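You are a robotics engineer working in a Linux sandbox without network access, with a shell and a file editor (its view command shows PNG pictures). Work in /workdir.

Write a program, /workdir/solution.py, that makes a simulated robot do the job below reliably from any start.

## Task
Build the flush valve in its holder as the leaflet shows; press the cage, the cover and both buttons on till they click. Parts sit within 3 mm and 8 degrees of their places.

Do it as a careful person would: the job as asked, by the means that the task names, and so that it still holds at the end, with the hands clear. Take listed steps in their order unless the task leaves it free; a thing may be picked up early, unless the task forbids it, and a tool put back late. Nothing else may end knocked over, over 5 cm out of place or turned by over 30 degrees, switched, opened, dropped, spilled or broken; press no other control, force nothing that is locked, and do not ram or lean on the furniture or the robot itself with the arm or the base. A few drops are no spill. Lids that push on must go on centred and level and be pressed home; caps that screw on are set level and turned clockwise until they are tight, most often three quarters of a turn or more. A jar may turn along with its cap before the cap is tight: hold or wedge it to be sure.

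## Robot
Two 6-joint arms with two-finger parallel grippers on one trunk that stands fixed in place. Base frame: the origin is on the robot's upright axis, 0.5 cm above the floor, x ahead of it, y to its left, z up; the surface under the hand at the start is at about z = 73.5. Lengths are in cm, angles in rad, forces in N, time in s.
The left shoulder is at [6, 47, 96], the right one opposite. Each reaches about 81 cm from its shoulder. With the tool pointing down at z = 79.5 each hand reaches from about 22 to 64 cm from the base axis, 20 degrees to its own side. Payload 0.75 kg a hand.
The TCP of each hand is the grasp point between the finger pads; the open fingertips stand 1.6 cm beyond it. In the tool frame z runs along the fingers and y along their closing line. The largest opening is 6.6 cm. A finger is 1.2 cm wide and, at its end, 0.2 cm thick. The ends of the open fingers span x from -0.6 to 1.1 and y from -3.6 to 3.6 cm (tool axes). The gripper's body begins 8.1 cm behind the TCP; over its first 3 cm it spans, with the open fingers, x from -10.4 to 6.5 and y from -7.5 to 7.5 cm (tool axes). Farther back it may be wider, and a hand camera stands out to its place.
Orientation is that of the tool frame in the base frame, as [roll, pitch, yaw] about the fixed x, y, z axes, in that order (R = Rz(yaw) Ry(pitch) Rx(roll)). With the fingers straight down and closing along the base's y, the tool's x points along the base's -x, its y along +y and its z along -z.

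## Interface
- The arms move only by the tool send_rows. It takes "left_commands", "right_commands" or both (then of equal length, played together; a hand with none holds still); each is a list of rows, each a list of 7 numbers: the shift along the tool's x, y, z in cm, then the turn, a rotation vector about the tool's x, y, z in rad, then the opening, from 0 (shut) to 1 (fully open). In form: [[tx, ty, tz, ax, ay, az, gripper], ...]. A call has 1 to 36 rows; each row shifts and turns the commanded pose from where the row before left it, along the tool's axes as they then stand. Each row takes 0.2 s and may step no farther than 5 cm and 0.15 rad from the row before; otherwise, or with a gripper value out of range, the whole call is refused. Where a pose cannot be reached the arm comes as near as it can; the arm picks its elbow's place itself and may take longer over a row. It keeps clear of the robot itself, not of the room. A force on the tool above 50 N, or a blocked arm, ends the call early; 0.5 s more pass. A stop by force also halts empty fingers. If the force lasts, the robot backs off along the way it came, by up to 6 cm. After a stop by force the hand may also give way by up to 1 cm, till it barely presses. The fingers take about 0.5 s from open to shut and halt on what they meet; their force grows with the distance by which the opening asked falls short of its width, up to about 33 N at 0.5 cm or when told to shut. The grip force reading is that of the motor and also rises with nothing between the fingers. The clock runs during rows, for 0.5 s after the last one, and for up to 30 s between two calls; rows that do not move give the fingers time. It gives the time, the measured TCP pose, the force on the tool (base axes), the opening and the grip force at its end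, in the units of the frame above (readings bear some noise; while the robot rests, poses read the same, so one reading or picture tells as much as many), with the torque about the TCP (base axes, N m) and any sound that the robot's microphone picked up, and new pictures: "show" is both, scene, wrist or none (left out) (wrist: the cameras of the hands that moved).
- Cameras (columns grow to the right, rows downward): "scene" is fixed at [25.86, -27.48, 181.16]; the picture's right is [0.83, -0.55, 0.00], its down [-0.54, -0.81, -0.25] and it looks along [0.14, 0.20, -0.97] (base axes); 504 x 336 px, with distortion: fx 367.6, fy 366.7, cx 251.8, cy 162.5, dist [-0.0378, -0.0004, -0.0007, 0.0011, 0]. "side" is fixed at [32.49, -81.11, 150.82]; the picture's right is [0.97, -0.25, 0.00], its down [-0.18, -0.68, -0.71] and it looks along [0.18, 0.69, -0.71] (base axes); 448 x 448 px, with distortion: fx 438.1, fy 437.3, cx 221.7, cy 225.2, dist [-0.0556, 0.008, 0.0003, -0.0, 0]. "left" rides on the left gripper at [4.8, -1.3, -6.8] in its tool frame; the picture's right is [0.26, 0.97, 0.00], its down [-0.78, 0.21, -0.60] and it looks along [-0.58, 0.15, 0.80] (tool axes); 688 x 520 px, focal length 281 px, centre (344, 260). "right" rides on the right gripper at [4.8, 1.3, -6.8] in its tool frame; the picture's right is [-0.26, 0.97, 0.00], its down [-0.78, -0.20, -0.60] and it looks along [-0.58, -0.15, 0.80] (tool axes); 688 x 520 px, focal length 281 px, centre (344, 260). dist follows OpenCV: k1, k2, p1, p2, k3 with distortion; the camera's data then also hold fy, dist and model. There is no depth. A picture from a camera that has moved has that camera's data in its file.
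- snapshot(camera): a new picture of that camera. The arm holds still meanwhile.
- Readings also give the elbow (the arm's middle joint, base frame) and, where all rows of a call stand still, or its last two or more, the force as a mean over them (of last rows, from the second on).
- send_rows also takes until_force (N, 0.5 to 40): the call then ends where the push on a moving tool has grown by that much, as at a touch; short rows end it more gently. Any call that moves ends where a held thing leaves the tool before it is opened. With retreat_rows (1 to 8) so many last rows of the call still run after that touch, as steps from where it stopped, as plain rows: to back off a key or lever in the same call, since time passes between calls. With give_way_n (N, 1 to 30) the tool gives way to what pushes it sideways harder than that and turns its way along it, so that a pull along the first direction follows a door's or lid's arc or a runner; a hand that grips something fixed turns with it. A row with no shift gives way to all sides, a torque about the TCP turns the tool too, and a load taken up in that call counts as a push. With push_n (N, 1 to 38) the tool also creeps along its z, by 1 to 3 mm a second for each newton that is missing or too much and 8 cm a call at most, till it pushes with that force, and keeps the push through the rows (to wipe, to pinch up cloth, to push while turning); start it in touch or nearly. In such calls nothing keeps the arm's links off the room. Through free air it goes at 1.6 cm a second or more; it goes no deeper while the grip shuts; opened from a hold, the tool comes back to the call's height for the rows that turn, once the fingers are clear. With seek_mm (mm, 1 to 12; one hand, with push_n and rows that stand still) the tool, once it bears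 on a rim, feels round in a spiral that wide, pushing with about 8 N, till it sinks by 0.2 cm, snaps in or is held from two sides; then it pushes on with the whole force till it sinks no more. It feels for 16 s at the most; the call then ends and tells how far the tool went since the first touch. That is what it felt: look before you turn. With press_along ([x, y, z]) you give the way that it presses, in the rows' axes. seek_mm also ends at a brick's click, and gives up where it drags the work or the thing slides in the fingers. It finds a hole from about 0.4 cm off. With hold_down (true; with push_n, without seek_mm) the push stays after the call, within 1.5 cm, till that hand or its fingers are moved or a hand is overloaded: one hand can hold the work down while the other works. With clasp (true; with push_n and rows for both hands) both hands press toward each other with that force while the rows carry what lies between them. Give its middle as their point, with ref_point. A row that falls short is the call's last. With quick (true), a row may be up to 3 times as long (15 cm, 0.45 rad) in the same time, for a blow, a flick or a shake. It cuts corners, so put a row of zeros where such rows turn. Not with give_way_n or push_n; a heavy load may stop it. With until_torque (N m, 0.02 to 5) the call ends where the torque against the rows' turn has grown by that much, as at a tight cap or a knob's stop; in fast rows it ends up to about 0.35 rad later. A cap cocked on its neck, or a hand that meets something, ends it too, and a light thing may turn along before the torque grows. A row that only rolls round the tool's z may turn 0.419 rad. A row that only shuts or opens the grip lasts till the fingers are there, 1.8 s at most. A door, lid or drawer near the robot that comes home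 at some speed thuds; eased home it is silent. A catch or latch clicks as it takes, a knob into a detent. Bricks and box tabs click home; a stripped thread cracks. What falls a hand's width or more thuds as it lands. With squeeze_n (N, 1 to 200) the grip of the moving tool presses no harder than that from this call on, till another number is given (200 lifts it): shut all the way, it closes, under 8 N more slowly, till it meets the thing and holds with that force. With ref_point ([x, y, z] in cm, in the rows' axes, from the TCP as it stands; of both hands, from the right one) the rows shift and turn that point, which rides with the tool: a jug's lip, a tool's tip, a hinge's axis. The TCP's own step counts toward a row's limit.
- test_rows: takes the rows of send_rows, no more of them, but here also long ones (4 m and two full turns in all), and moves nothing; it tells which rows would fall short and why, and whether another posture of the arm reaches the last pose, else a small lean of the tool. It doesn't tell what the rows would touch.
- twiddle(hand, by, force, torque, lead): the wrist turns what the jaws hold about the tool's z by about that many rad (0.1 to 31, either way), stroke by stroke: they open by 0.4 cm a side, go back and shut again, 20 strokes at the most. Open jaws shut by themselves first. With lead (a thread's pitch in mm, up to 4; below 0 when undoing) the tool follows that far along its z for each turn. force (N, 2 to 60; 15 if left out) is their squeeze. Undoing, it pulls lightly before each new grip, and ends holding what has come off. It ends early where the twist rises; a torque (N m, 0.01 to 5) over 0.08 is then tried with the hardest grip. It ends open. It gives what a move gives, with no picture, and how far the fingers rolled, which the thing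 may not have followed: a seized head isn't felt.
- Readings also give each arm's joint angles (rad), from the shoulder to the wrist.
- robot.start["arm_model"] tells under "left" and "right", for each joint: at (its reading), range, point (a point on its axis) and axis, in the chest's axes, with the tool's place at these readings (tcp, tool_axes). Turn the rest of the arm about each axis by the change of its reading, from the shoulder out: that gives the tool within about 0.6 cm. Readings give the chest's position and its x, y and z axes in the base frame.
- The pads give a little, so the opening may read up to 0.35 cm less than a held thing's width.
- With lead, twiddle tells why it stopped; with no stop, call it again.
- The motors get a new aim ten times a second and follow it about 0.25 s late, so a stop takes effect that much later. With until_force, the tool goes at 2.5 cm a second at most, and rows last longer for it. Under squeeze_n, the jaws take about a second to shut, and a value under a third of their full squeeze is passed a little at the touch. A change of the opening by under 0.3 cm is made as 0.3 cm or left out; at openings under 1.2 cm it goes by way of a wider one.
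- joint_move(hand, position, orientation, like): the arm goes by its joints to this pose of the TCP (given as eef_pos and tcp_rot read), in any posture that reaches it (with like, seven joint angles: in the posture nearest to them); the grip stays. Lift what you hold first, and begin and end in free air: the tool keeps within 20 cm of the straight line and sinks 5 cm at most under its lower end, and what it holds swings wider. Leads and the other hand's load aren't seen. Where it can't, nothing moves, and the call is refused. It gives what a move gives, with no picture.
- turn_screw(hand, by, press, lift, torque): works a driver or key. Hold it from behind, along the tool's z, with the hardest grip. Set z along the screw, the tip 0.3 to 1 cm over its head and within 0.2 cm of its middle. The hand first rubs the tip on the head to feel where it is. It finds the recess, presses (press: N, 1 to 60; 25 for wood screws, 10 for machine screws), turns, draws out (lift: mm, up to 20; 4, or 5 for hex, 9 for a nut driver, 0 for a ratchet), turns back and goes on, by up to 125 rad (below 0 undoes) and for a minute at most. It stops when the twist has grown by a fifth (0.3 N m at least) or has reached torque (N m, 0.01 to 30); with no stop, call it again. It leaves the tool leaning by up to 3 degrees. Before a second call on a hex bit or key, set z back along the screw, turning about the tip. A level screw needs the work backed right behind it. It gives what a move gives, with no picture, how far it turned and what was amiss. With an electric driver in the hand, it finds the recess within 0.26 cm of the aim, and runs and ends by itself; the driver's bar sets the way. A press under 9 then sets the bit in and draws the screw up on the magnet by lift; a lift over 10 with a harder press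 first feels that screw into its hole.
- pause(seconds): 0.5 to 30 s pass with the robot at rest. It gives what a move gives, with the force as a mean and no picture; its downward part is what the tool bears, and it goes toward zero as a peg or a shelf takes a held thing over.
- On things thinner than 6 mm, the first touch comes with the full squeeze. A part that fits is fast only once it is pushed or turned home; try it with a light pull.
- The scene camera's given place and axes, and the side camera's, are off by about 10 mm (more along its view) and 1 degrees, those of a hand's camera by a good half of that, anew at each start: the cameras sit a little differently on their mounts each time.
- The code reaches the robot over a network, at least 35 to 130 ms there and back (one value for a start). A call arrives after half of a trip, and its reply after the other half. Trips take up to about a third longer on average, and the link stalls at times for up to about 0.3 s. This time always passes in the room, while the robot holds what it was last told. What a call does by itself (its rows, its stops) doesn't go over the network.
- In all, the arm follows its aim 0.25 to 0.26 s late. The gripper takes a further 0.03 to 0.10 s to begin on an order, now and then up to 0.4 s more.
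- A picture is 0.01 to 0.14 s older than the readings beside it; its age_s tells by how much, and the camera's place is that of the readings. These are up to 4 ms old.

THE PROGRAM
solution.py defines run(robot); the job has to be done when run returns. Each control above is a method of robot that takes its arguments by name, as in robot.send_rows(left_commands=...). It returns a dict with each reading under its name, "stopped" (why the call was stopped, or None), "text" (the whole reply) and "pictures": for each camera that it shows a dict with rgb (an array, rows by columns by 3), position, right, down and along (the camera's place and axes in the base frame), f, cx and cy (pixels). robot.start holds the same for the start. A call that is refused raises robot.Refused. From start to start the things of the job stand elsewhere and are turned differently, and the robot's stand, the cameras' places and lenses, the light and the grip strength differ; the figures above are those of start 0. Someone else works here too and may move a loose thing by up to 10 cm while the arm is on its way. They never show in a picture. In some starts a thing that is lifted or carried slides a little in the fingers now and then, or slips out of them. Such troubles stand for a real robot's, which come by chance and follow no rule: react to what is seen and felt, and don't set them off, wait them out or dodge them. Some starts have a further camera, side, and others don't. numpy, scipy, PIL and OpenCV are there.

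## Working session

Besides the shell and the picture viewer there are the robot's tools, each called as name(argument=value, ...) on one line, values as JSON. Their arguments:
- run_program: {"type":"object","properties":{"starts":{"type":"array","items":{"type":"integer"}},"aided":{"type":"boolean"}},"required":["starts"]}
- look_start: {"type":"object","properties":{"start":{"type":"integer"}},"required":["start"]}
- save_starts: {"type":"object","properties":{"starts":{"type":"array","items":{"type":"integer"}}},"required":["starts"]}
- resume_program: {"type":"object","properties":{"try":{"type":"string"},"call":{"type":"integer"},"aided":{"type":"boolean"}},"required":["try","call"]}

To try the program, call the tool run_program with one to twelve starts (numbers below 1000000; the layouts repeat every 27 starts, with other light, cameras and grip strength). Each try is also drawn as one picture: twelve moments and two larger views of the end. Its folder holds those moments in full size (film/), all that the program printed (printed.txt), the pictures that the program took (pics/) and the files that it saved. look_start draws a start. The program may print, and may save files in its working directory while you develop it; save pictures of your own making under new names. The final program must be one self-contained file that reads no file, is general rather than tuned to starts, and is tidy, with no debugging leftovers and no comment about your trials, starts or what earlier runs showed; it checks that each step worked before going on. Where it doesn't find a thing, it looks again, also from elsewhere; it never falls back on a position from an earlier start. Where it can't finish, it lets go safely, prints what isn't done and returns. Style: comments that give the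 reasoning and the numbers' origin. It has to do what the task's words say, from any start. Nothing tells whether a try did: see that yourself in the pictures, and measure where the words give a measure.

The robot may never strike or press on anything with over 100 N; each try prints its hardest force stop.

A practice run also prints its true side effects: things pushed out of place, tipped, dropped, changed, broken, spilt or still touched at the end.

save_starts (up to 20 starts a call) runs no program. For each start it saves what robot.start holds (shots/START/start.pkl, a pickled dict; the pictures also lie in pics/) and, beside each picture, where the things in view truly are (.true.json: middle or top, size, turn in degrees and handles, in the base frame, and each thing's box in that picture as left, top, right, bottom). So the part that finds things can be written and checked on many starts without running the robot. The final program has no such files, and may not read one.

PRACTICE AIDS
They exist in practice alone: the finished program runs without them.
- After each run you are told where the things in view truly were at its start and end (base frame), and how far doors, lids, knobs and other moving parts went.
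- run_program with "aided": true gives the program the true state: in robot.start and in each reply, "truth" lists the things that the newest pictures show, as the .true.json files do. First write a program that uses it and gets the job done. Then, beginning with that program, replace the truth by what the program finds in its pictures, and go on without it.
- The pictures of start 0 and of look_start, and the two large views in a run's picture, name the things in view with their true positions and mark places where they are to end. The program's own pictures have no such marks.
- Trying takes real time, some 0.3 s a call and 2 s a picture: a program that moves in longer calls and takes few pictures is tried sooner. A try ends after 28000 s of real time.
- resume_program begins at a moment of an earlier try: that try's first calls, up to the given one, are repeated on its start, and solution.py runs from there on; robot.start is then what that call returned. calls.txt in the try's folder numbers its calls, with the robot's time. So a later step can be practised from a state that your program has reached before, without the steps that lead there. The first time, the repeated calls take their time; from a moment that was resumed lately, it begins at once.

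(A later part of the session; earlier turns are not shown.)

View /tmp/a.png

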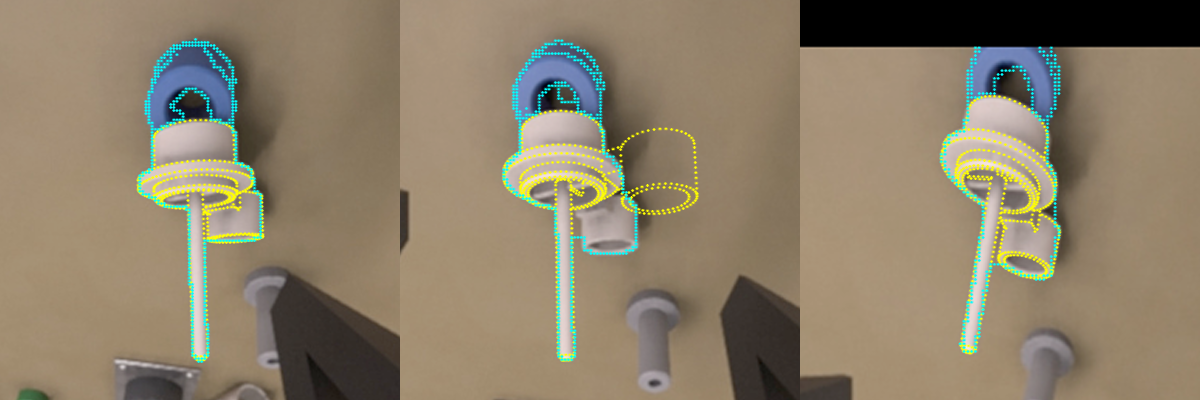

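```bash
cd /workdir && ls && wc -l src/*.py && cat src/l_job.py
```

```text
bak
dev
pics
runs
shots
solution.py
src
start0
   129 src/a_math.py
   167 src/b_shape.py
   208 src/c_view.py
   118 src/d_robot.py
   190 src/e_parts.py
   159 src/f_world.py
   376 src/g_sight.py
   361 src/h_plan.py
   241 src/i_arm.py
    82 src/j_scout.py
   231 src/k_fit.py
   315 src/l_job.py
  2577 total
from k_fit import *  #DEV


# ---------------------------------------------------------------------------
# The job: fetch, fit, check; after a setback, look afresh and go on.
# ---------------------------------------------------------------------------
class Lost(Exception):
    """The job can't go on."""


class Job:
    def __init__(self, robot):
        self.robot, self.world = robot, World()
        self.planner = Planner(self.world)
        self.arms = {}
        for side in SHOULDER:
            self.arms[side] = Arm(robot, self.planner, self.arms, side)
        self.scout = Scout(self.world, self.planner, self.arms)
        self.fitted = set()

    def sits_right(self, part, leeway=1):
        """The task allows 3 mm and 8 degrees; a little of that is kept for the measurement."""
        if self.world.parent[part.name] != part.carrier or part.clicks and part.name not in self.world.clicked:
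            return False
        error = misfit(self.world, part)
        return length(error[:3]) < 0.27 * leeway and length(error[3:]) < 7 * DEG * leeway

    def wants_push(self, part):
        """Whether a part that can be pressed from above stands square in its last lead-in."""
        if not part.top or self.world.parent[part.name] != part.carrier:
            return False
        error, entry = misfit(self.world, part), part.entries[-1] * self.world.scale
        return length(error[:2]) < 0.4 and error[2] < entry - 0.25 and length(error[3:]) < 8 * DEG

    def approach(self, part):
        """Plans a grip and brings the open hand before the part, until a close look agrees with the plan."""
        world, planner = self.world, self.planner
        for _ in range(6):
            if not self.scout.find({part.name}):
                if part.name == world.in_work:
                    self.seek_on_valve(part)
                raise Lost("it is nowhere to be seen") if part.name in world.missing else Setback("it is on the valve")
            move = planner.next_move(part)
            if move is None:
                for arm, T in self.scout.closer(world.pose(part.name)[:3, 3], 20):
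                    arm.move_to(T)
                    arm.look(search=True).confirm(part)
                raise Setback("no grip reaches it")
            arm, before = self.arms[move.side], world.pose(part.name)
            arm.opening = planner.opening(move.kind.half_widths[move.grip]) / WIDEST
            if not arm.try_move(backed_off(before @ planner.grips(move.kind)[move.grip], 1.2)):
                # Either end of the way may be the tight one.
                planner.shun(move)
                arm.back_off(0.5)
                raise Setback("the way to it is blocked")
            arm.look(search=True).confirm(part)
            change = offset(before, part.turned_like(world.pose(part.name), before))
            if part.name not in world.missing and length(change * (1, 1, 1, 5, 5, 5)) < 1.2:
                return arm, move
            note("moved", part.name in world.missing, change)  #DEV
        raise Setback("it doesn't show clearly")

    def pick(self, arm, part, move):
        world = self.world
        hold, width = self.planner.grips(move.kind)[move.grip], 2 * move.kind.half_widths[move.grip] * world.scale
        start = world.pose(part.name)

        def target():
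            tool = part.turned_like(world.pose(part.name), start) @ hold
            return raised(tool, max(0.15 - lowest(tool, hand_shapes(arm.gap)[0].corners).min(), 0))

        arm.slide(backed_off(target(), 0.45), 1.5)
        arm.settle(backed_off(target(), 0.4), within=0.2)
        arm.slide(target(), 0.6)
        if arm.look().fits[part.name].merit < 0.4:
            arm.sight.confirm(part)
        if part.name in world.missing or length(offset(arm.pose, target())) > 1:
            arm.back_off()
            raise Setback("it isn't between the fingers")
        arm.settle(target(), within=0.12)
        # 200 lifts the limit. Rubber is held lightly, so that it stays round; a wide disc folds at about 8 N.
        arm.shut(200 if not part.rubber else 10 if width < 3 else 3)
        note("gap", arm.gap, "expected", width, arm.reply[arm.side + "_gripper_force"])  #DEV
        # The pads give by up to 3.5 mm. A part that is taken askew turns toward the pads.
        if not (width / 4 if move.kind.askew[move.grip] else width - 0.5) < arm.gap < width + 0.3:
            arm.set_gap(width + SPARE)
            arm.back_off()
            world.missing.add(part.name)
            raise Setback("the fingers missed it")
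        # Closing has brought it to the middle between the pads, and square to them.
        held = inverse(arm.pose) @ part.turned_like(world.pose(part.name), start)
        point = apply(held @ hold, PAD)
        across = unit(held[:3, :2] @ (hold[:2, 1] if part.boxy else held[1, :2]))
        held = frame((0, -point[1], 0)) @ about(point, swing(across, (0, 1, 0))) @ held
        world.put(part.name, held, np.zeros((6, 6)), arm.side)
        world.handled.add(part.name)

    def set_down(self, arm, part, T=None):
        """Puts a held part on the table, at the pose T or wherever it is left most upright."""
        world = self.world
        T = self.planner.refuge(arm.side, part) if T is None else T
        if T is None:
            raise Setback("there is no room to put it down")
        arm.move_to(raised(T, 4) @ inverse(world.value[part.name]))
        arm.check_hold(0.1, 2 * DEG)
        tool = part.turned_like(T, world.pose(part.name)) @ inverse(world.value[part.name])
        arm.slide(raised(tool, 0.7))
        arm.settle(raised(tool, 0.5), within=0.2)
        arm.slide(raised(tool, -0.1), 0.3, push=1)
        arm.let_go(None)
        if not part.at_rest(T):
            # It was let go leaning, and has tipped onto one face or another.
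            return self.write_off(part.name)
        T = part.resting(T[:3, :3], apply(T, part.shape.middle * world.scale), world.scale)
        world.put(part.name, T, world.footing(part, T, 0.4, 6 * DEG))

    def write_off(self, name):
        self.world.hand_over(name, None)
        self.world.missing.add(name)
        self.world.clicked.discard(name)

    def spot_on_valve(self, part):
        """Looks for a part that was let go over its place; it may have slid down, tipped or fallen off."""
        world, name = self.world, part.name
        last, entry = world.value[name], part.entries[0] * world.scale
        T = inverse(world.pose(part.carrier)) @ part.turned_like(place_of(world, part), world.pose(name))
        doubt = spread((0.08, 0.08, 0.2), (2 * DEG, 2 * DEG, 3 * DEG))
        world.put(name, last, doubt, part.carrier)
        jostle(world)
        sights = [arm.look() for arm in self.arms.values()]
        slid = [last, *(T @ frame(np.outer(np.arange(0, entry + 0.4, 0.4), UP)))]
        tipped = [T @ frame(entry * UP, turn(rot_z(azimuth * DEG)[0] * tilt * DEG))
                  for tilt in (12, 24, 36) for azimuth in range(0, 360, 30)]
        merit = max(sight.fits[name].merit for sight in sights)
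        for poses, doubt in ((slid, 4 * doubt), (tipped, spread(0.5, 7 * DEG))):
            if merit < 0.6 or poses is slid and not (self.sits_right(part) or self.wants_push(part)):
                fits = [[s.guess(name, P, doubt, s.solids({name}), part.carrier) for s in sights] for P in poses]
                merits = np.array([[fit.merit for fit in pair] for pair in fits])
                note("choose", merits.max(1) * 10)  #DEV
                # The clearer view counts double. Without a click, the part has most likely stayed where it was.
                scores = merits.sum(1) + merits.max(1)
                scores[0] += 0.25 * (poses is slid and name not in world.clicked)
                k, best = scores.argmax(), merits[scores.argmax()].argmax()
                if poses is slid or merits[k, best] > merit:
                    merit = merits[k, best]
                    world.put(name, poses[k] @ nudge(fits[k][best].step), doubt, part.carrier)
                    for sight in (sights[best], sights[1 - best]):
                        sight.follow(name)
        check_axis(world, part, sights)
        note("placed", np.array([s.fits[name].merit * 10 for s in sights]), misfit(world, part) / np.repeat([.1, DEG], 3))  #DEV
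        if merit < (0.4 if name in world.clicked else 0.5):
            self.write_off(name)

    def watch(self, point):
        """Turns both hands' cameras on a point of the valve; gives the arms that got there."""
        arms = []
        for arm in self.arms.values():
            post = self.planner.vantage(arm.side, point, BESIDE_FINGERS, (20, 24), (30, 20, 40))
            arm.opening = 1.0
            if post is not None and arm.try_move(post, margin=4):
                arms.append(arm)
        return arms

    def seek_on_valve(self, part):
        place = place_of(self.world, part)
        self.watch(apply(place, part.shape.middle))
        self.world.put(part.name, inverse(self.world.pose(part.carrier)) @ place, np.zeros((6, 6)), part.carrier)
        self.world.missing.discard(part.name)
        self.spot_on_valve(part)

    def press(self, part):
        move = self.planner.next_press(part)
        if move is None:
            raise Setback("no hand reaches its top")
        # Should another press be needed, it comes from another side.
        self.planner.shun(move)
        Fitting(self.arms[move.side], part, move).run_from_above()
        self.spot_on_valve(part)

    def advance(self, part):
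        """Takes a part once, and fits it or sets it down for a better grip."""
        arm, move = self.approach(part)
        try:
            self.pick(arm, part, move)
        except Setback:
            self.planner.shun(move)
            raise
        if not move.threaded:
            arm.slide(raised(arm.pose, 3.5))
        arm.check_hold(0.12, 3 * DEG)
        if not move.final:
            return self.set_down(arm, part, move.end)
        Fitting(arm, part, move).run()
        arm.let_go(part.carrier)
        self.spot_on_valve(part)

    def recover(self):
        """Empties both hands: what is on its way in stays there, anything else goes back on the table."""
        world = self.world
        for arm in self.arms.values():
            if arm.held:
                part = PARTS[arm.held]
                error = misfit(world, part)
                astray = length(error[:2]) if part.name == world.in_work else np.inf
                above = error[2] > part.entries[0] * world.scale - part.bite + 0.15
                if arm.gripping and (astray > OVER_PLACE or above):
                    with contextlib.suppress(Blocked):
                        arm.slide(raised(arm.pose, 2))
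                    self.set_down(arm, part)
                elif astray < 3 * OVER_PLACE:    # A hand that slips off a part skids on by some centimetres.
                    arm.let_go(part.carrier)
                    self.spot_on_valve(part)
                else:
                    arm.let_go(None)
                    self.write_off(part.name)

    def fetch_early(self, part):
        """Brings a part out from behind the holder, if the valve is going to bar the way to it."""
        for _ in range(5):
            try:
                self.recover()
                if part.name in self.world.handled:
                    self.scout.find({part.name})
                if part.name not in self.world.things or not self.planner.shadowed(part):
                    return
                note("== early", part.name)  #DEV
                self.advance(part)
            except Lost:
                return
            except Exception as setback:
                print(f"{part.name}: {setback}")
                if not isinstance(setback, Setback): note(traceback.format_exc())  #DEV
                note("SETBACK", part.name, setback)  #DEV

    def complete(self, part):
        """Works on one part until it sits right; tells whether it does."""
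        self.world.in_work = part.name
        self.fitted.discard(part.name)
        note("==", part.name)  #DEV
        presses = 0
        for tries_left in range(16, -1, -1):
            try:
                self.recover()
                if self.sits_right(part):
                    self.fitted.add(part.name)
                    return True
                if part.clicks and self.sits_right(part, leeway=2):
                    # What has clicked is locked, and must not be forced.
                    print(f"{part.name}: it seems to have locked a little off its place")
                    return True
                # If three presses from above don't help, it is taken and squared up again.
                presses = (presses + 1) % 4 if self.wants_push(part) else 0
                if tries_left:
                    (self.press if presses else self.advance)(part)
            except Lost as reason:
                print(f"{part.name}: {reason}")
                return False
            except Exception as setback:    # Whatever the trouble, a fresh look is the way on.
                print(f"{part.name}: {setback}")
                if not isinstance(setback, Setback): note(traceback.format_exc())  #DEV
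                note("SETBACK", part.name, setback)  #DEV
        return False

    def inspect(self, parts):
        """A last look from either side at parts that are still in the open and may have been nudged."""
        world = self.world
        for part in parts:
            world.loosen(part.name, spread(0.05, DEG))
        sights = [arm.look() for arm in self.watch(world.pose("cover")[:3, 3])]
        for name in (part.name for part in parts):
            fits = [sight.fits[name] for sight in sights if sight.fits[name].amount > 40]
            note("inspect", name, np.array([fit.merit * 10 for fit in fits]), misfit(world, PARTS[name]) / np.repeat([.1, DEG], 3))  #DEV
            if fits and max(fit.support for fit in fits) < 0.3:
                self.write_off(name)

    def build(self):
        self.scout.survey(self.robot.start)
        self.scout.find(set(PARTS))
        if "holder" in self.world.missing:
            raise Lost("the holder is nowhere to be seen")
        for k, part in enumerate(STEPS):
            # Only these parts add much to the valve's height or width.
            if part.name in ("seat", "cage", "pipe"):
                for later in STEPS[k + 1:]:
                    self.fetch_early(later)
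            if not self.complete(part):
                return
        # The funnel and the buttons are the only parts that nothing holds down.
        self.inspect(STEPS[-3:])
        for part in STEPS[-3:]:
            self.complete(part)

    def finish(self):
        """Puts down whatever is held and draws both hands back; one may first have to make room for another."""
        steps = [self.recover] + [arm.park for arm in self.arms.values()]
        for _ in range(3):
            done = 0
            for step in steps:
                    step()
                    done += 1
            if done == len(steps):
                return


def run(robot):
    job = Job(robot)
    try:
        job.build()
    except Exception as reason:    # The hands must be emptied and drawn back whatever went wrong.
        print(f"Stopped: {reason}")
    finally:
        job.finish()
    left = [part.name for part in STEPS if part.name not in job.fitted]
    print("Not fitted: " + ", ".join(left) if left else "The valve is built.")
```

```bash
cd /workdir && cat src/k_fit.py
```

```text
from j_scout import *  #DEV


# ---------------------------------------------------------------------------
# Putting one held part in its place, with the other hand's camera watching.
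# ---------------------------------------------------------------------------
def jostle(world):
    """The seat only lies on its gasket, so a touch may shift and rock it with all that it carries."""
    if world.parent["seat"] == "holder":
        A = adjoint(frame(2.2 * UP))
        world.loosen("seat", A @ spread((0.05, 0.05, 0.01), 0.5 * DEG) @ A.T)


def check_axis(world, part, sights):
    """Makes sure of how a part in a hand or on the valve is turned round its axis, or slid along it."""
    name, parent = part.name, world.parent[part.name]
    doubt = spread((0.05, 0.05, 0.05 if part.folds else 0.15), (DEG, DEG, 5 * DEG))
    poses = world.value[name] @ np.array([frame(), *part.false_spins, *part.false_shifts])
    merits = np.array([sum(s.guess(name, P, doubt, s.solids({name}), parent).merit for s in sights) for P in poses])
    # The right pose leads the wrong ones by about 0.1 or more.
    if merits.max() > merits[0] + 0.06:
        note("spun", name, offset(poses[0], poses[merits.argmax()])[2::3], merits[0], merits.max())  #DEV
        world.put(name, poses[merits.argmax()], doubt, parent)
        for sight in sights:
            sight.follow(name)


class Fitting:
    def __init__(self, arm, part, move):
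        self.arm, self.watcher, self.part, self.move, self.world = arm, arm.other, part, move, arm.world
        self.entries = np.array(part.entries) * self.world.scale
        # Below these heights it is sure to be in each lead-in.
        self.insides = np.maximum(self.entries - part.bite, 0.25)
        self.planned_hold = inverse(arm.planner.grips(part)[move.grip])
        self.take_aim()

    def take_aim(self, guide=None):
        """Fixes the goal on the holder, so that it doesn't follow a host that the hand pushes aside."""
        world = self.world
        goal = self.part.turned_like(place_of(world, self.part), self.move.end)
        self.nose = self.part.nose * world.scale * bool(guide)
        if guide:
            top = apply(inverse(goal) @ world.pose(guide), SHAPES[guide].height * world.scale * UP)
            goal = goal @ frame((top - self.nose) * (1, 1, 0))
        self.goal = inverse(world.pose("holder")) @ goal

    @property
    def error(self):
        """Shift of the part's nose and turn of the part, from the goal."""
        T = self.world.pose(self.part.name)
        goal = self.part.turned_like(self.world.pose("holder") @ self.goal, T)
        return offset(goal @ frame(self.nose), T @ frame(self.nose))

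    @property
    def height(self):
        return self.error[2]

    @property
    def clicked(self):
        return self.part.clicks and self.part.name in self.world.clicked

    @property
    def led(self):
        """Tight rubber leans as it is pushed; a hand that leant along would only cock it more."""
        return self.part.rubber and self.part.tight and self.height < self.insides[0]

    def tool_for(self, height):
        world, part = self.world, self.part
        hold = world.value[part.name]
        if self.led:
            hold = about(apply(hold, part.shape.middle), self.planned_hold[:3, :3] @ hold[:3, :3].T) @ hold
        return world.pose("holder") @ self.goal @ frame(height * UP) @ inverse(hold)

    def look(self, shift=0.12, angle=2.5 * DEG, spin=False):
        """Both cameras see how the part sits in the hand, given about how far it may have slid and pivoted."""
        arm = self.arm
        e0 = self.error  #DEV
        clear = [arm.check_hold(shift, angle), self.part.name in self.watcher.look().seen]
        # Rubber bends in the grip, and then matches its model less well.
        if not any(clear) and not self.part.rubber:
            raise Setback("it doesn't show clearly in the hand")
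        if spin or len(self.part.false_shifts):
            check_axis(self.world, self.part, (arm.sight, self.watcher.sight))
        note("error", *(e / np.repeat([.1, DEG], 3) for e in (e0, self.error)))  #DEV
        pivoted = length(offset(self.planned_hold, self.world.value[self.part.name])[3:])
        room = hand_shapes(arm.gap)[2].distance(self.tool_for(0.8)[None], arm.planner.obstacles())[0]
        if pivoted > (8 if room < 0 and not self.led else 25) * DEG:
            raise Setback("it has turned too far in the fingers")

    def ease_and_look(self):
        self.arm.slide(self.arm.pose, push=0)
        jostle(self.world)
        self.look()

    def square(self, within):
        return length(self.error[:2]) < within and length(self.error[3:]) < 5 * DEG

    def bring(self, hold):
        """Brings the watcher to its post and, unless it is on its way in already, the part over its place."""
        part, arm, watcher = self.part, self.arm, self.watcher
        entry, end = self.entries[0], self.move.end
        busy = [raised(end, h) @ inverse(hold) for h in (entry, 0, entry + 2.5, entry + 6.5)]
        focus = end[:3, 3] + UP * (0.6 * entry + 0.3 * part.shape.height)
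        post = arm.planner.vantage(watcher.side, focus, UP, (16, 19, 22, 26, 31, 37), (30, 40, 20, 10),
                                   busy + [backed_off(busy[1])], apply(raised(end, entry), part.shape.skin[::3]))
        watcher.opening = 1.0
        early = post is not None and arm.planner.arm_gaps(watcher.side, watcher.joints_for(post)).min() > 6
        # Without a margin, the working hand is never sent away to make room for the watcher.
        early = early and watcher.try_move(post, margin=0)
        if not self.move.threaded:
            arm.move_to(busy[2], margin=3 if early else 10)
        if post is not None and not early:
            if arm.planner.arm_gaps(watcher.side, watcher.joints_for(post)).min() < 3:
                watcher.park()
            watcher.try_move(post, margin=0)

    def sink(self, level, most, push=0, stride=0.8):
        """Lowers the part to a height or a click, pushing with up to most newtons. Gives the last push."""
        arm, astray = self.arm, length(self.error[:2]) + 0.3
        for _ in range(50):
            before = self.height
            # Pushed hard onto a rim, a part makes the soft arm skid sideways.
            skids = push > 12 and length(self.error[:2]) > astray
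            if before < level or self.clicked or skids:
                break
            step = np.clip(before - max(level - 0.15, -0.1), 0.15, stride)
            arm.slide(self.tool_for(before - step), 0.4, push=push)
            note("sink", round(push), self.error / np.repeat([.1, DEG], 3), arm.reply[arm.side + "_force"], arm.gap)  #DEV
            lag = step - (before - self.height)
            stuck = lag > 0.7 * step
            if stuck and push >= most:
                break
            # An arm that lags bears down with about 6 N a cm, but also sideways; so its lag is
            # turned into a straight push for the next step, and slow going is met with short steps.
            push = np.clip(push + 6 * (lag - 0.05) + 3 * stuck, 0, most)
            stride = np.clip(2 * (step - lag), 0.2, 0.8)
        return push

    def back_out(self, entry):
        self.arm.slide(raised(self.arm.pose, max(entry + 1.3 - self.height, 0.5)))
        jostle(self.world)

    def enter(self):
        """Gets the part past its lead-ins. The arm scatters by a millimetre, so it may take some tries."""
        arm, failures = self.arm, 0
        while self.height > self.insides[-1] and not self.clicked:
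            k = np.argmax(self.height > self.insides)
            entry, inside, guide = self.entries[k], self.insides[k], None if k else self.part.guide
            depth = max(entry - 0.52, 0.18)
            self.take_aim(guide)
            self.sink(entry + 1, 8)
            self.look(0.05, 1.5 * DEG, spin=failures > 0)
            self.take_aim(guide)
            nose = apply(self.world.value[self.part.name], self.nose)
            arm.settle(self.tool_for(min(entry + 0.35, self.height)), nose)
            self.sink(depth, 4)
            self.ease_and_look()
            # If it is stuck although centred, the fit is a tight one and wants a firm push.
            # Only rubber and catches need their full force right at the lead-in.
            if self.height > inside and self.square(0.1 + 0.02 * failures):
                firm = 14 + failures * (4 if self.part.rubber or self.part.clicks else 1)
                self.sink(depth - 0.05, min(firm, HARDEST_PUSH), push=6, stride=0.2)
                self.ease_and_look()
            if self.height > inside and not self.clicked:
                failures += 1
                if failures > 7:
                    raise Setback("it doesn't go in")
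                self.back_out(entry)

    def press_home(self, forces):
        """Presses in rounds, each harder, and looks between them: the part may have slid in the fingers."""
        part, arm = self.part, self.arm
        for most in forces:
            self.take_aim()
            hold = self.world.value[part.name]
            # Under a hard push the pads and the gasket give by up to 3 mm.
            push = self.sink(-0.35 if part.clicks else 0.12, most, stride=0.25 if part.tight else 0.8)
            if not part.clicks and self.height < 0.12:
                arm.slide(self.tool_for(self.height - 0.15), push=push + 3)
            self.ease_and_look()
            if self.clicked or not part.clicks and self.height < 0.17:
                return
            # Once the fingers slide on it, a harder push would only make them skid down its side.
            if part.top and offset(hold, self.world.value[part.name])[2] > 0.2:
                return
            if part.clicks and not self.square(0.15):
                # Drawn back a little, a jammed part comes free and can be squared up.
                arm.slide(self.tool_for(self.height + 0.4), push=0)

    def run(self):
        self.bring(self.world.value[self.part.name])
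        self.look(spin=True)
        if self.move.threaded and abs(self.error[5]) > 10 * DEG and not self.clicked:
            self.back_out(self.entries[0])
        self.enter()
        if self.move.threaded or self.part.tight and not self.part.rubber:
            self.press_home((20, 28, HARDEST_PUSH))
        else:
            # A loose part that hangs is mostly just wedged by the hand, and drops home once it
            # is let go. Tight rubber stays where it is, and can then be taken with flat fingers.
            self.press_home((14 if self.part.tight else 10,))

    def run_from_above(self):
        """Presses the part home with the fingers on its top; this takes no friction, as a push by the grip does."""
        world, part, arm = self.world, self.part, self.arm

        def over_top():
            T = part.turned_like(world.pose(part.name), self.move.end)
            return T @ arm.planner.grips(self.move.kind)[self.move.grip]

        arm.opening = 2 * self.move.kind.half_widths[self.move.grip] * world.scale / WIDEST
        arm.move_to(backed_off(over_top()))
        self.bring(inverse(over_top()) @ self.move.end)
        for height in (1, 0):
            arm.look()
            self.watcher.look()
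            arm.slide(raised(over_top(), height), 0.6)
        arm.settle(over_top())
        arm.slide(raised(over_top(), -HOVER), 0.3, push=1)
        before = world.value[part.name]
        world.hand_over(part.name, arm.side)
        try:
            # It may stand 2 mm higher than it looks; the click or the force ends the push.
            self.sink(-0.6 if part.clicks else -0.3, HARDEST_PUSH, push=3, stride=0.25)
            arm.slide(arm.pose, push=0)
        finally:
            # It has followed the fingers down, but its lead-in has kept it from following them sideways.
            world.hand_over(part.name, part.carrier)
            world.value[part.name] = before @ frame(UP * offset(before, world.value[part.name])[2])
        arm.slide(raised(arm.pose, 1), 0.6)
        arm.back_off(0.7)
```

```bash
cd /workdir && cat src/e_parts.py src/f_world.py
```

```text
from d_robot import *  #DEV


# ---------------------------------------------------------------------------
# The kit. The proportions were measured in close-up pictures; its actual size
# is one common scale that the program measures anew. Each part's frame has z
# along the valve's axis, from the part's foot, and x toward the overflow pipe.
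# ---------------------------------------------------------------------------
WHITE, GREY, CHROME = (190, 190, 182), (115, 115, 122), (120, 120, 115)
# Where along x the overflow pipe stands, and the cover's lugs for the big and the small button.
PIPE_X = 5.15
LUGS = (-0.94, 1.29)


def button(half_width, dot):
    """A box with a bevelled top. The dot on it and the pocket below stand proud, so that their edges count."""
    xs, ys = np.outer((half_width, 1.66), (-1, 1))
    bevel = np.array([0.07, -0.07])
    return Shape(CHROME, [(0, ring(0, dot, 1.3, 1.43))],
                 [block(xs, ys, (0, 1.29)), block(xs, ys, (1.29, 1.39), tuple(xs + bevel), tuple(ys + bevel)),
                  block((-0.46, 0.46), (-0.93, 0.93), (-0.001, 0.1))], spacing=0.15, shiny=True)


SHAPES = {
    "holder": Shape(
        (60, 60, 64), [(0, [(2.23, 0.6), (3.43, 0.6), (3.43, 3.65), (3.15, 3.65), (3.15, 3.33), (2.23, 3.33)])],
        [block((-5.61, 9.58), (-4.62, 4.62), (0, 0.6)), block((3.93, 6.47), (-2.15, 2.15), (0.6, 4.31))]
        + [block((4.3, 6.1), (1.72, 2.17), (4.31, 5.21), top_ys=(2.08, 2.17)) * (1, side, 1) for side in (1, -1)],
        spacing=0.35, shiny=True),
    "gasket": Shape((28, 28, 28), [(0, ring(2.23, 2.97, 0, 0.8))]),
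    "seat": Shape(
        WHITE,
        [(0, [(1.79, 0), (2.08, 0), (2.08, 2.19), (2.97, 2.19), (2.97, 2.59), (2.16, 2.59), (2.16, 3.06),
              (2.01, 3.23), (1.79, 3.23)]),
         (0, [(0, 2.61), (0.39, 2.61), (0.39, 11.45), (0.2, 11.67), (0, 11.67)]),
         (PIPE_X, [(0, 2.24), (1.68, 2.24), (1.68, 4.67), (1.33, 4.67), (1.33, 2.65), (0, 2.65)])],
        [block((2.74, 3.75), (-0.96, 0.96), (2.17, 3.27)), block((-0.1, 0.1), (-1.8, 1.8), (1.81, 2.61))]),
    "seal": Shape((150, 40, 35), [(0, [(0.45, 0), (2.07, 0), (2.07, 0.27), (0.88, 0.27), (0.88, 1.11),
                                       (0.78, 1.21), (0.45, 1.21)])]),
    "tube": Shape(GREY, [(0, [(0.95, 0), (1.98, 0), (1.98, 1.09), (1.08, 1.09), (1.08, 7.12), (0.94, 7.26),
                              (0.45, 7.26), (0.45, 1.0), (0.95, 1.0)])]),
    "green float": Shape((45, 120, 60), [(0, ring(1.14, 2.08, 0, 1.98, 0.13))]),
    "blue float": Shape((45, 85, 165), [(0, ring(1.14, 2.08, 0, 2.74, 0.13))]),
    "cage": Shape(
        WHITE, [(0, ring(2.23, 2.58, 0, 1.37)), (0, ring(2.23, 2.58, 6.14, 9.06))],
        [block((2.21, 2.50), (-0.60, 0.60), (1.27, 6.23), yaw=yaw * DEG) for yaw in (45, 135, 225, 315)]),
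    "pipe": Shape(WHITE, [(0, ring(1.08, 1.28, 0, 12.08))]),
    "cover": Shape(
        GREY,
        [(0, [(0, 0), (2.16, 0), (2.16, 0.69), (2.65, 0.69), (2.65, 1.47), (2.56, 1.59), (0, 1.59)]),
         (PIPE_X, ring(1.37, 1.72, 0.81, 1.59))],
        [block((2.30, 3.73), (-0.88, 0.88), (0.81, 1.56))]
        + [block((x - 0.31, x + 0.31), (-0.79, 0.79), (1.59, 2.28), (x - 0.20, x + 0.20)) for x in LUGS]),
    "funnel": Shape((35, 135, 130), [(0, [(1.40, 0), (1.56, 0), (1.56, 1.44), (2.07, 2.75), (1.81, 2.75),
                                          (1.29, 1.40), (1.08, 1.40), (1.08, 1.18), (1.40, 1.18)])]),
    "big button": button(1.15, 0.64),
    "small button": button(0.71, 0.34),
}

# Grips are tried from all these sides of a part and at all these tilts to its axis.
AZIMUTHS, TILTS = np.meshgrid(np.arange(0, 360, 10) * DEG, np.arange(-180, 180, 5) * DEG, indexing="ij")
# Fingers that are to press on a part's top are first lined up this high over it.
HOVER = 0.35


class Part:
    """What the leaflet and the part's shape say about handling it.

    host, place: the part that locates it, and where its origin lies in that part's frame.
    entries: heights above its place at which it meets a lead-in, from the top down.
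    guide: the part that it meets first, if that one may stand a little off its host's axis.
    grips: heights and half widths at which the pads take it from its head's side and from its foot's.
    half_length: a box's half width along y.
    wall: how far from its axis it is taken, if it is too soft to be taken across.
    fit: whether it is "loose", "tight" or "clicks"; bite: how deep in a lead-in it is sure to be in.
    top: the x and z at which it can be pressed from above, and half the fingers' gap for that.
    folds: how many times it looks the same in a turn (0: round); reversible: also upside down.
    """

    def __init__(self, name, host, place, entries, *grips, folds=0, reversible=False, fit="loose",
                 bite=0.45, wall=0.0, half_length=0.0, guide=None, rubber=False, top=None):
        self.name, self.shape, self.host, self.entries = name, SHAPES[name], host, entries
        self.place = np.array([place[0], 0.0, place[1]])
        heights, half_widths = (np.where(np.abs(TILTS) < 92 * DEG, *ends) for ends in zip(grips[0], grips[-1]))
        self.grip_points, self.boxy = np.multiply.outer(heights, UP), half_length > 0
        # Every second tilt takes the wall on the other side.
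        self.aside = np.outer((-1) ** np.arange(TILTS.shape[1]), (0, wall, 0))
        across_box = np.round(half_widths * np.abs(np.sin(AZIMUTHS)) + half_length * np.abs(np.cos(AZIMUTHS)), 2)
        self.half_widths = across_box if self.boxy else half_widths
        self.askew, self.slant = self.boxy * np.round(np.abs(wrap(AZIMUTHS, 90 * DEG)), 2), 0.0
        self.folds, self.reversible, self.rubber, self.top = folds, reversible, rubber, top
        self.tight, self.clicks, self.bite = fit != "loose", fit == "clicks", bite
        # Lightly held rubber is pushed by the fingers' lowest corners, and cocks unless these lie on
        # its axis (at 45 degrees). Best of all, at 80 degrees, the fingers' edges lie flat on it.
        self.cocking = (rubber and self.tight) * ~np.isclose(TILTS, 80 * DEG) * (1.5 + 4 * np.abs(TILTS - 45 * DEG))
        # The point that has to meet the guide's axis.
        self.guide, self.nose = guide, np.array([PIPE_X * (guide == "pipe"), 0, 0])
        self.spins = np.linspace(0, 2 * np.pi, folds or 24, endpoint=False)
        # A mostly round part matches a picture fairly well at any of these turns from the true one.
        self.false_spins = frame(R=rot_z(np.arange(15, 360 // folds if folds and not self.boxy else 0, 15) * DEG))
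        # So does the long, smooth pipe at any of these shifts along itself.
        self.false_shifts = frame(np.outer(0.4 * np.arange(-6, 7) if name == "pipe" else (), UP))
        self.carrier = "holder" if host == "holder" else "seat"

    def turned_like(self, T, other):
        """The pose T, turned as near to another as leaves the part looking the same."""
        yaw = yaw_of(inverse(T) @ other)
        return T @ frame(R=rot_z(yaw - (wrap(yaw, 2 * np.pi / self.folds) if self.folds else 0)))

    def from_above(self):
        """A twin whose grips are ways to press it: with the tips on a solid top, with level edges across a ring."""
        x, z, half_gap = self.top
        twin = Part(self.name, self.host, self.place[::2], self.entries, (z + HOVER, half_gap))
        twin.grip_points[..., 0] = x
        point, tilts = (EDGE, [80]) if half_gap else (TIP, range(5, 50))
        twin.aside, twin.cocking = PAD - point, np.where(np.isin(np.round(TILTS / DEG), tilts), 0, np.inf)
        return twin

    def makeshifts(self):
        """Twins whose grips only serve to fetch it from an awkward spot: with the very tips, and on a slant.

        At more than 15 degrees the lower finger would meet the table beside a flat part.
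        """
        twins = [copy.copy(self), copy.copy(self)]
        for twin, slant in zip(twins, (15, -15)):
            twin.slant, twin.askew = slant * DEG, self.askew + 2
            twin.aside, twin.half_widths = self.aside - 0.3 * UP, self.half_widths + 0.3
        return twins

    def rests(self):
        """The turns that lay it on each face it can rest on, upright first; its axis leans toward x."""
        points = self.shape.points - self.shape.skin.mean(0)
        faces = ConvexHull(points).equations
        downs = [-UP]
        for face in faces[np.argsort(-faces[:, 3])] if self.host else ():
            down = face[:3] * (1, 1, -1 if self.reversible and face[2] > 0 else 1)
            # It rests on a face of its hull if tipping it a little, whichever way, doesn't lower its middle.
            tipped = rot_z(np.arange(12) * 30 * DEG) @ rot_y(10 * DEG)[2] @ swing(UP, face[:3]).T
            stable = np.all((points @ tipped.T).max(0) > -face[3] - 0.02)
            alike = rot_z(np.linspace(0, 2 * np.pi, (self.folds or 36) + 1)) @ down
            if stable and np.max(alike @ np.transpose(downs)) < np.cos(15 * DEG):
                downs.append(down)
        turns = [swing(down, -UP) for down in downs]
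        return [R if abs(R[2, 2]) > 0.999 else rot_z(-np.arctan2(R[1, 2], R[0, 2])) @ R for R in turns]

    def at_rest(self, T):
        """Whether a pose is within some 8 degrees of lying on one of those faces."""
        return length(np.array(self.rests)[:, None, 2] - T[2, :3] @ rot_z(self.spins)).min() < 0.15

    def attitudes(self, step, propped=False):
        """For each face that it can rest on, its turns at every step of yaw that makes it look different.

        Propped on another thing, it may lean at any angle and with any side down.
        """
        leans = (rot_y(tilt * DEG) @ rot_z(spin * DEG)
                 for tilt in range(15, 180, 15) for spin in range(0, 360 // (self.folds or 360), 30))
        for rest in leans if propped else self.rests:
            folds = (self.folds or 360) if abs(rest[2, 2]) > 0.999 else 1 + self.reversible
            yield rot_z(np.arange(0, 2 * np.pi / folds - 1e-6, step)) @ rest

    def resting(self, R, spot, scale):
        """Its pose when it lies on the table turned by R, with its middle over a spot."""
        middle = R @ self.shape.middle * scale
        return frame((*(spot[:2] - middle[:2]), -scale * np.min(self.shape.points @ R[2])), R)


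# In the leaflet's order. Places and entries follow from stacking the shapes above; grips lie
# high enough for the fingers to clear the part's neighbours once it is home.
PARTS = {part.name: part for part in (
    Part("holder", None, (0, 0), (), (0, 0), folds=1),
    Part("gasket", "holder", (0, 3.5), (0.3,), (0.95, 0.4), reversible=True, wall=2.57, rubber=True),
    Part("seat", "holder", (0, 2.19), (2.15, 1.15), (7.0, 0.39), (0.9, 2.08), folds=1, guide="gasket"),
    Part("seal", "seat", (0, 3.27), (8.4,), (1.23, 0.88), (0.1, 2.07), fit="tight", bite=0.15, rubber=True),
    Part("tube", "seat", (0, 3.68), (7.05,), (5.0, 1.08), (0.55, 1.98)),
    Part("green float", "tube", (0, 1.12), (6.15,), (1.3, 2.08), reversible=True),
    Part("blue float", "tube", (0, 3.11), (4.15,), (1.8, 2.08), reversible=True),
    Part("cage", "seat", (0, 2.61), (6.9, 0.7), (7.7, 2.57), (0.7, 2.57), folds=4, fit="clicks",
         guide="blue float", top=(0, 9.06, 1.98)),
    Part("pipe", "seat", (PIPE_X, 2.6), (2.07,), (7.5, 1.28), reversible=True, fit="tight", top=(0, 12.08, 0.83)),
    Part("cover", "cage", (0, 8.39), (2.87, 0.67), (1.4, 2.65), (1.0, 2.65), folds=1, fit="clicks",
         guide="pipe", top=(np.mean(LUGS), 1.59, 0)),
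    Part("funnel", "pipe", (0, 10.92), (1.16,), (2.6, 2.08), (0.6, 1.56), top=(0, 2.75, 1.56)),
    Part("big button", "cover", (LUGS[0], 1.58), (0.68,), (1.0, 1.15), (0.45, 1.15), folds=2, fit="clicks",
         half_length=1.66, top=(0, 1.4, 0)),
    Part("small button", "cover", (LUGS[1], 1.58), (0.68,), (1.0, 0.71), (0.45, 0.71), folds=2, fit="clicks",
         half_length=1.66, top=(0, 1.4, 0)))}
STEPS = list(PARTS.values())[1:]
from e_parts import *  #DEV


# ---------------------------------------------------------------------------
# What is believed about the room: one Kalman filter over the arms' errors, the
# cameras' mounts, the kit's scale and every part's pose. Its frame is the base
# frame lowered onto the table top.
# ---------------------------------------------------------------------------
# What is left of a tool's error once its arm's constant errors are known.
PLAY = spread(0.05, 0.15 * DEG)


class World:
    """Named poses, each given in its parent's frame, and named numbers, with one covariance."""

    def __init__(self):
        self.value, self.parent, self.slot, self.prior = {}, dict.fromkeys(PARTS), {}, {}
        self.joints, self.gap = {}, {}
        self.missing, self.trust = set(PARTS), dict.fromkeys(PARTS, 1.0)
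        # A click that is heard is put down to the part in work.
        self.in_work, self.clicked, self.handled = None, set(), set()
        self.cov = np.zeros((0, 0))
        self.put("scale", np.ones(1), np.eye(1) * 0.04 ** 2)
        # The description puts the table at about 73.5, give or take a centimetre or so.
        self.put("robot", frame(-73.5 * UP), spread((0, 0, 1.2), 0))
        for side, shoulder in SHOULDER.items():
            self.put(side + " shoulder", shoulder, spread((0.4, 0.3, 0.15), 0.3 * DEG), "robot")
            self.put(side + " offsets", np.zeros(6), spread(0.5 * DEG, 3 * DEG))
            self.put(side, frame(), PLAY, side + " shoulder")

    @property
    def scale(self):
        return self.value["scale"][0]

    @property
    def things(self):
        return [name for name in PARTS if name in self.value]

    def loose(self, name):
        return name != "holder" and self.parent[name] is None

    def skin(self, names):
        """Surface points of some things, about 7 mm apart."""
        return np.concatenate([np.empty((0, 3))] + [apply(self.pose(name), SHAPES[name].skin * self.scale)
                                                    for name in self.things if name in names])

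    def propped(self, part, T):
        """Whether a part may have fallen against another thing, if it lies at this pose."""
        if part.name not in self.handled:
            return False
        others = KDTree(self.skin(set(PARTS) - self.missing - {part.name}))
        return not part.at_rest(T) or others.query(apply(T, part.shape.skin * self.scale))[0].min() < 0.8

    def footing(self, part, T, shift, angle):
        """The doubt about a part on the table: it may be shifted, turned or rolled, but it touches.

        One that fell may also lean on a neighbour, or lie on the holder's plate, 6 mm higher.
        """
        lift, lean = (0.4, 10 * DEG) if self.propped(part, T) else (0.02, 0.004)
        A = adjoint(inverse(T) @ frame(apply(T, part.shape.middle)))
        rolls = part.folds in (0, 4)
        return A @ spread((shift, shift, lift), (lean, lean, angle)) @ A.T + spread(0, UP * angle * rolls)

    def put(self, name, value, cov, parent=None):
        """Sets an unknown afresh, forgetting what was known of it."""
        if name not in self.slot:
            self.slot[name] = slice(len(self.cov), len(self.cov) + len(cov))
            self.cov = np.pad(self.cov, (0, len(cov)))
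        self.value[name], self.parent[name], self.prior[name] = value, parent, cov
        self.loosen(name, cov, keep=0)

    def loosen(self, name, cov, keep=1.0):
        slot = self.slot[name]
        self.cov[slot] *= keep
        self.cov[:, slot] *= keep
        self.cov[slot, slot] += cov

    def start_over(self):
        """Keeps all values, but is only twice as sure of each as when it was first set."""
        for name, cov in self.prior.items():
            self.loosen(name, cov / 4, keep=0)

    def read_arm(self, side, q, gap):
        """Takes new readings; the play is a new one once the joints have turned by some 15 degrees."""
        keep = np.exp(-length(q - self.joints.get(side, q)) / 0.25)
        self.value[side] = nudge(keep * offset(frame(), self.value[side]))
        self.loosen(side, (1 - keep ** 2) * PLAY, keep)
        self.joints[side], self.gap[side] = q, gap

    def locate(self, name):
        """A frame's pose, and how it is nudged by a change of each unknown."""
        if name is None:
            return frame(), np.zeros((6, len(self.cov)))
        T, J = self.locate(self.parent[name])
        if name in SHOULDER:
            q = self.joints[name] + self.value[name + " offsets"]
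            T, J = T @ tool_at(q), adjoint(inverse(tool_at(q))) @ J
            J[:, self.slot[name + " offsets"]] += jacobian(q)
        J = adjoint(inverse(self.value[name])) @ J
        J[:, self.slot[name]] += np.eye(6)
        return T @ self.value[name], J

    def pose(self, name):
        return self.locate(name)[0]

    def hand_over(self, name, parent):
        """Lets a thing ride on another parent from now on, where it is."""
        (T, J), (P, K) = self.locate(name), self.locate(parent)
        self.value[name], self.parent[name] = inverse(P) @ T, parent
        change = np.eye(len(self.cov))
        change[self.slot[name]] = J - adjoint(inverse(T) @ P) @ K
        self.cov = change @ self.cov @ change.T

    def relabel(self, name, motion):
        """Swaps a part's frame for another in which the part looks the same."""
        self.value[name] = self.value[name] @ motion
        slot, A = self.slot[name], adjoint(inverse(motion))
        self.cov[slot] = A @ self.cov[slot]
        self.cov[:, slot] = self.cov[:, slot] @ A.T

    def seen_from(self, camera, name):
        """A thing's pose in a camera, and how a Fit's seven unknowns depend on those of the filter."""
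        (T, J), (C, K) = self.locate(name), self.locate(camera)
        J = np.r_[J - adjoint(inverse(T) @ C) @ K, np.zeros((1, len(self.cov)))]
        J[6, self.slot["scale"]] = name not in SHOULDER
        return inverse(C) @ T, J

    def learn(self, J, fit):
        reach = self.cov @ J.T
        change = reach @ fit.pull
        self.cov -= reach @ np.linalg.solve(np.eye(7) + fit.information @ (J @ reach + fit.slack),
                                            fit.information) @ reach.T
        self.cov = (self.cov + self.cov.T) / 2
        # The filter is linear: correcting an arm by an angle leaves errors of about its square, 40 cm out.
        bend = sum(np.sum(change[self.slot[side + " offsets"]] ** 2) for side in SHOULDER)
        for name, value in self.value.items():
            step = change[self.slot[name]]
            self.value[name] = value @ nudge(step) if value.ndim == 2 else value + step
            if value.ndim == 2 and self.parent[name] in (None, "robot"):
                self.loosen(name, spread(40 * bend, bend))

    def tool_at(self, side, q):
        """Where the tool truly is when the joints read q."""
        return self.pose(side + " shoulder") @ tool_at(q + self.value[side + " offsets"]) @ self.value[side]

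    def joints_for(self, side, T):
        """What the joints read when the tool truly is at T."""
        T = inverse(self.pose(side + " shoulder")) @ T @ inverse(self.value[side])
        return joints_for(T) - self.value[side + " offsets"]

    def solids(self):
        """Everything that can hide something, by name: shape, pose and scale."""
        found = {name: (SHAPES[name], self.pose(name), self.scale) for name in self.things}
        for side, q in self.joints.items():
            fingers, rest, _ = hand_shapes(self.gap[side])
            links = self.pose(side + " shoulder") @ np.array(joint_frames(q))
            found.update({side: (fingers, self.pose(side), 1), side + " hand": (rest, self.pose(side), 1),
                          side + " upper arm": (LINK, links[1], 1), side + " forearm": (LINK, links[2], 1)})
        return found
```

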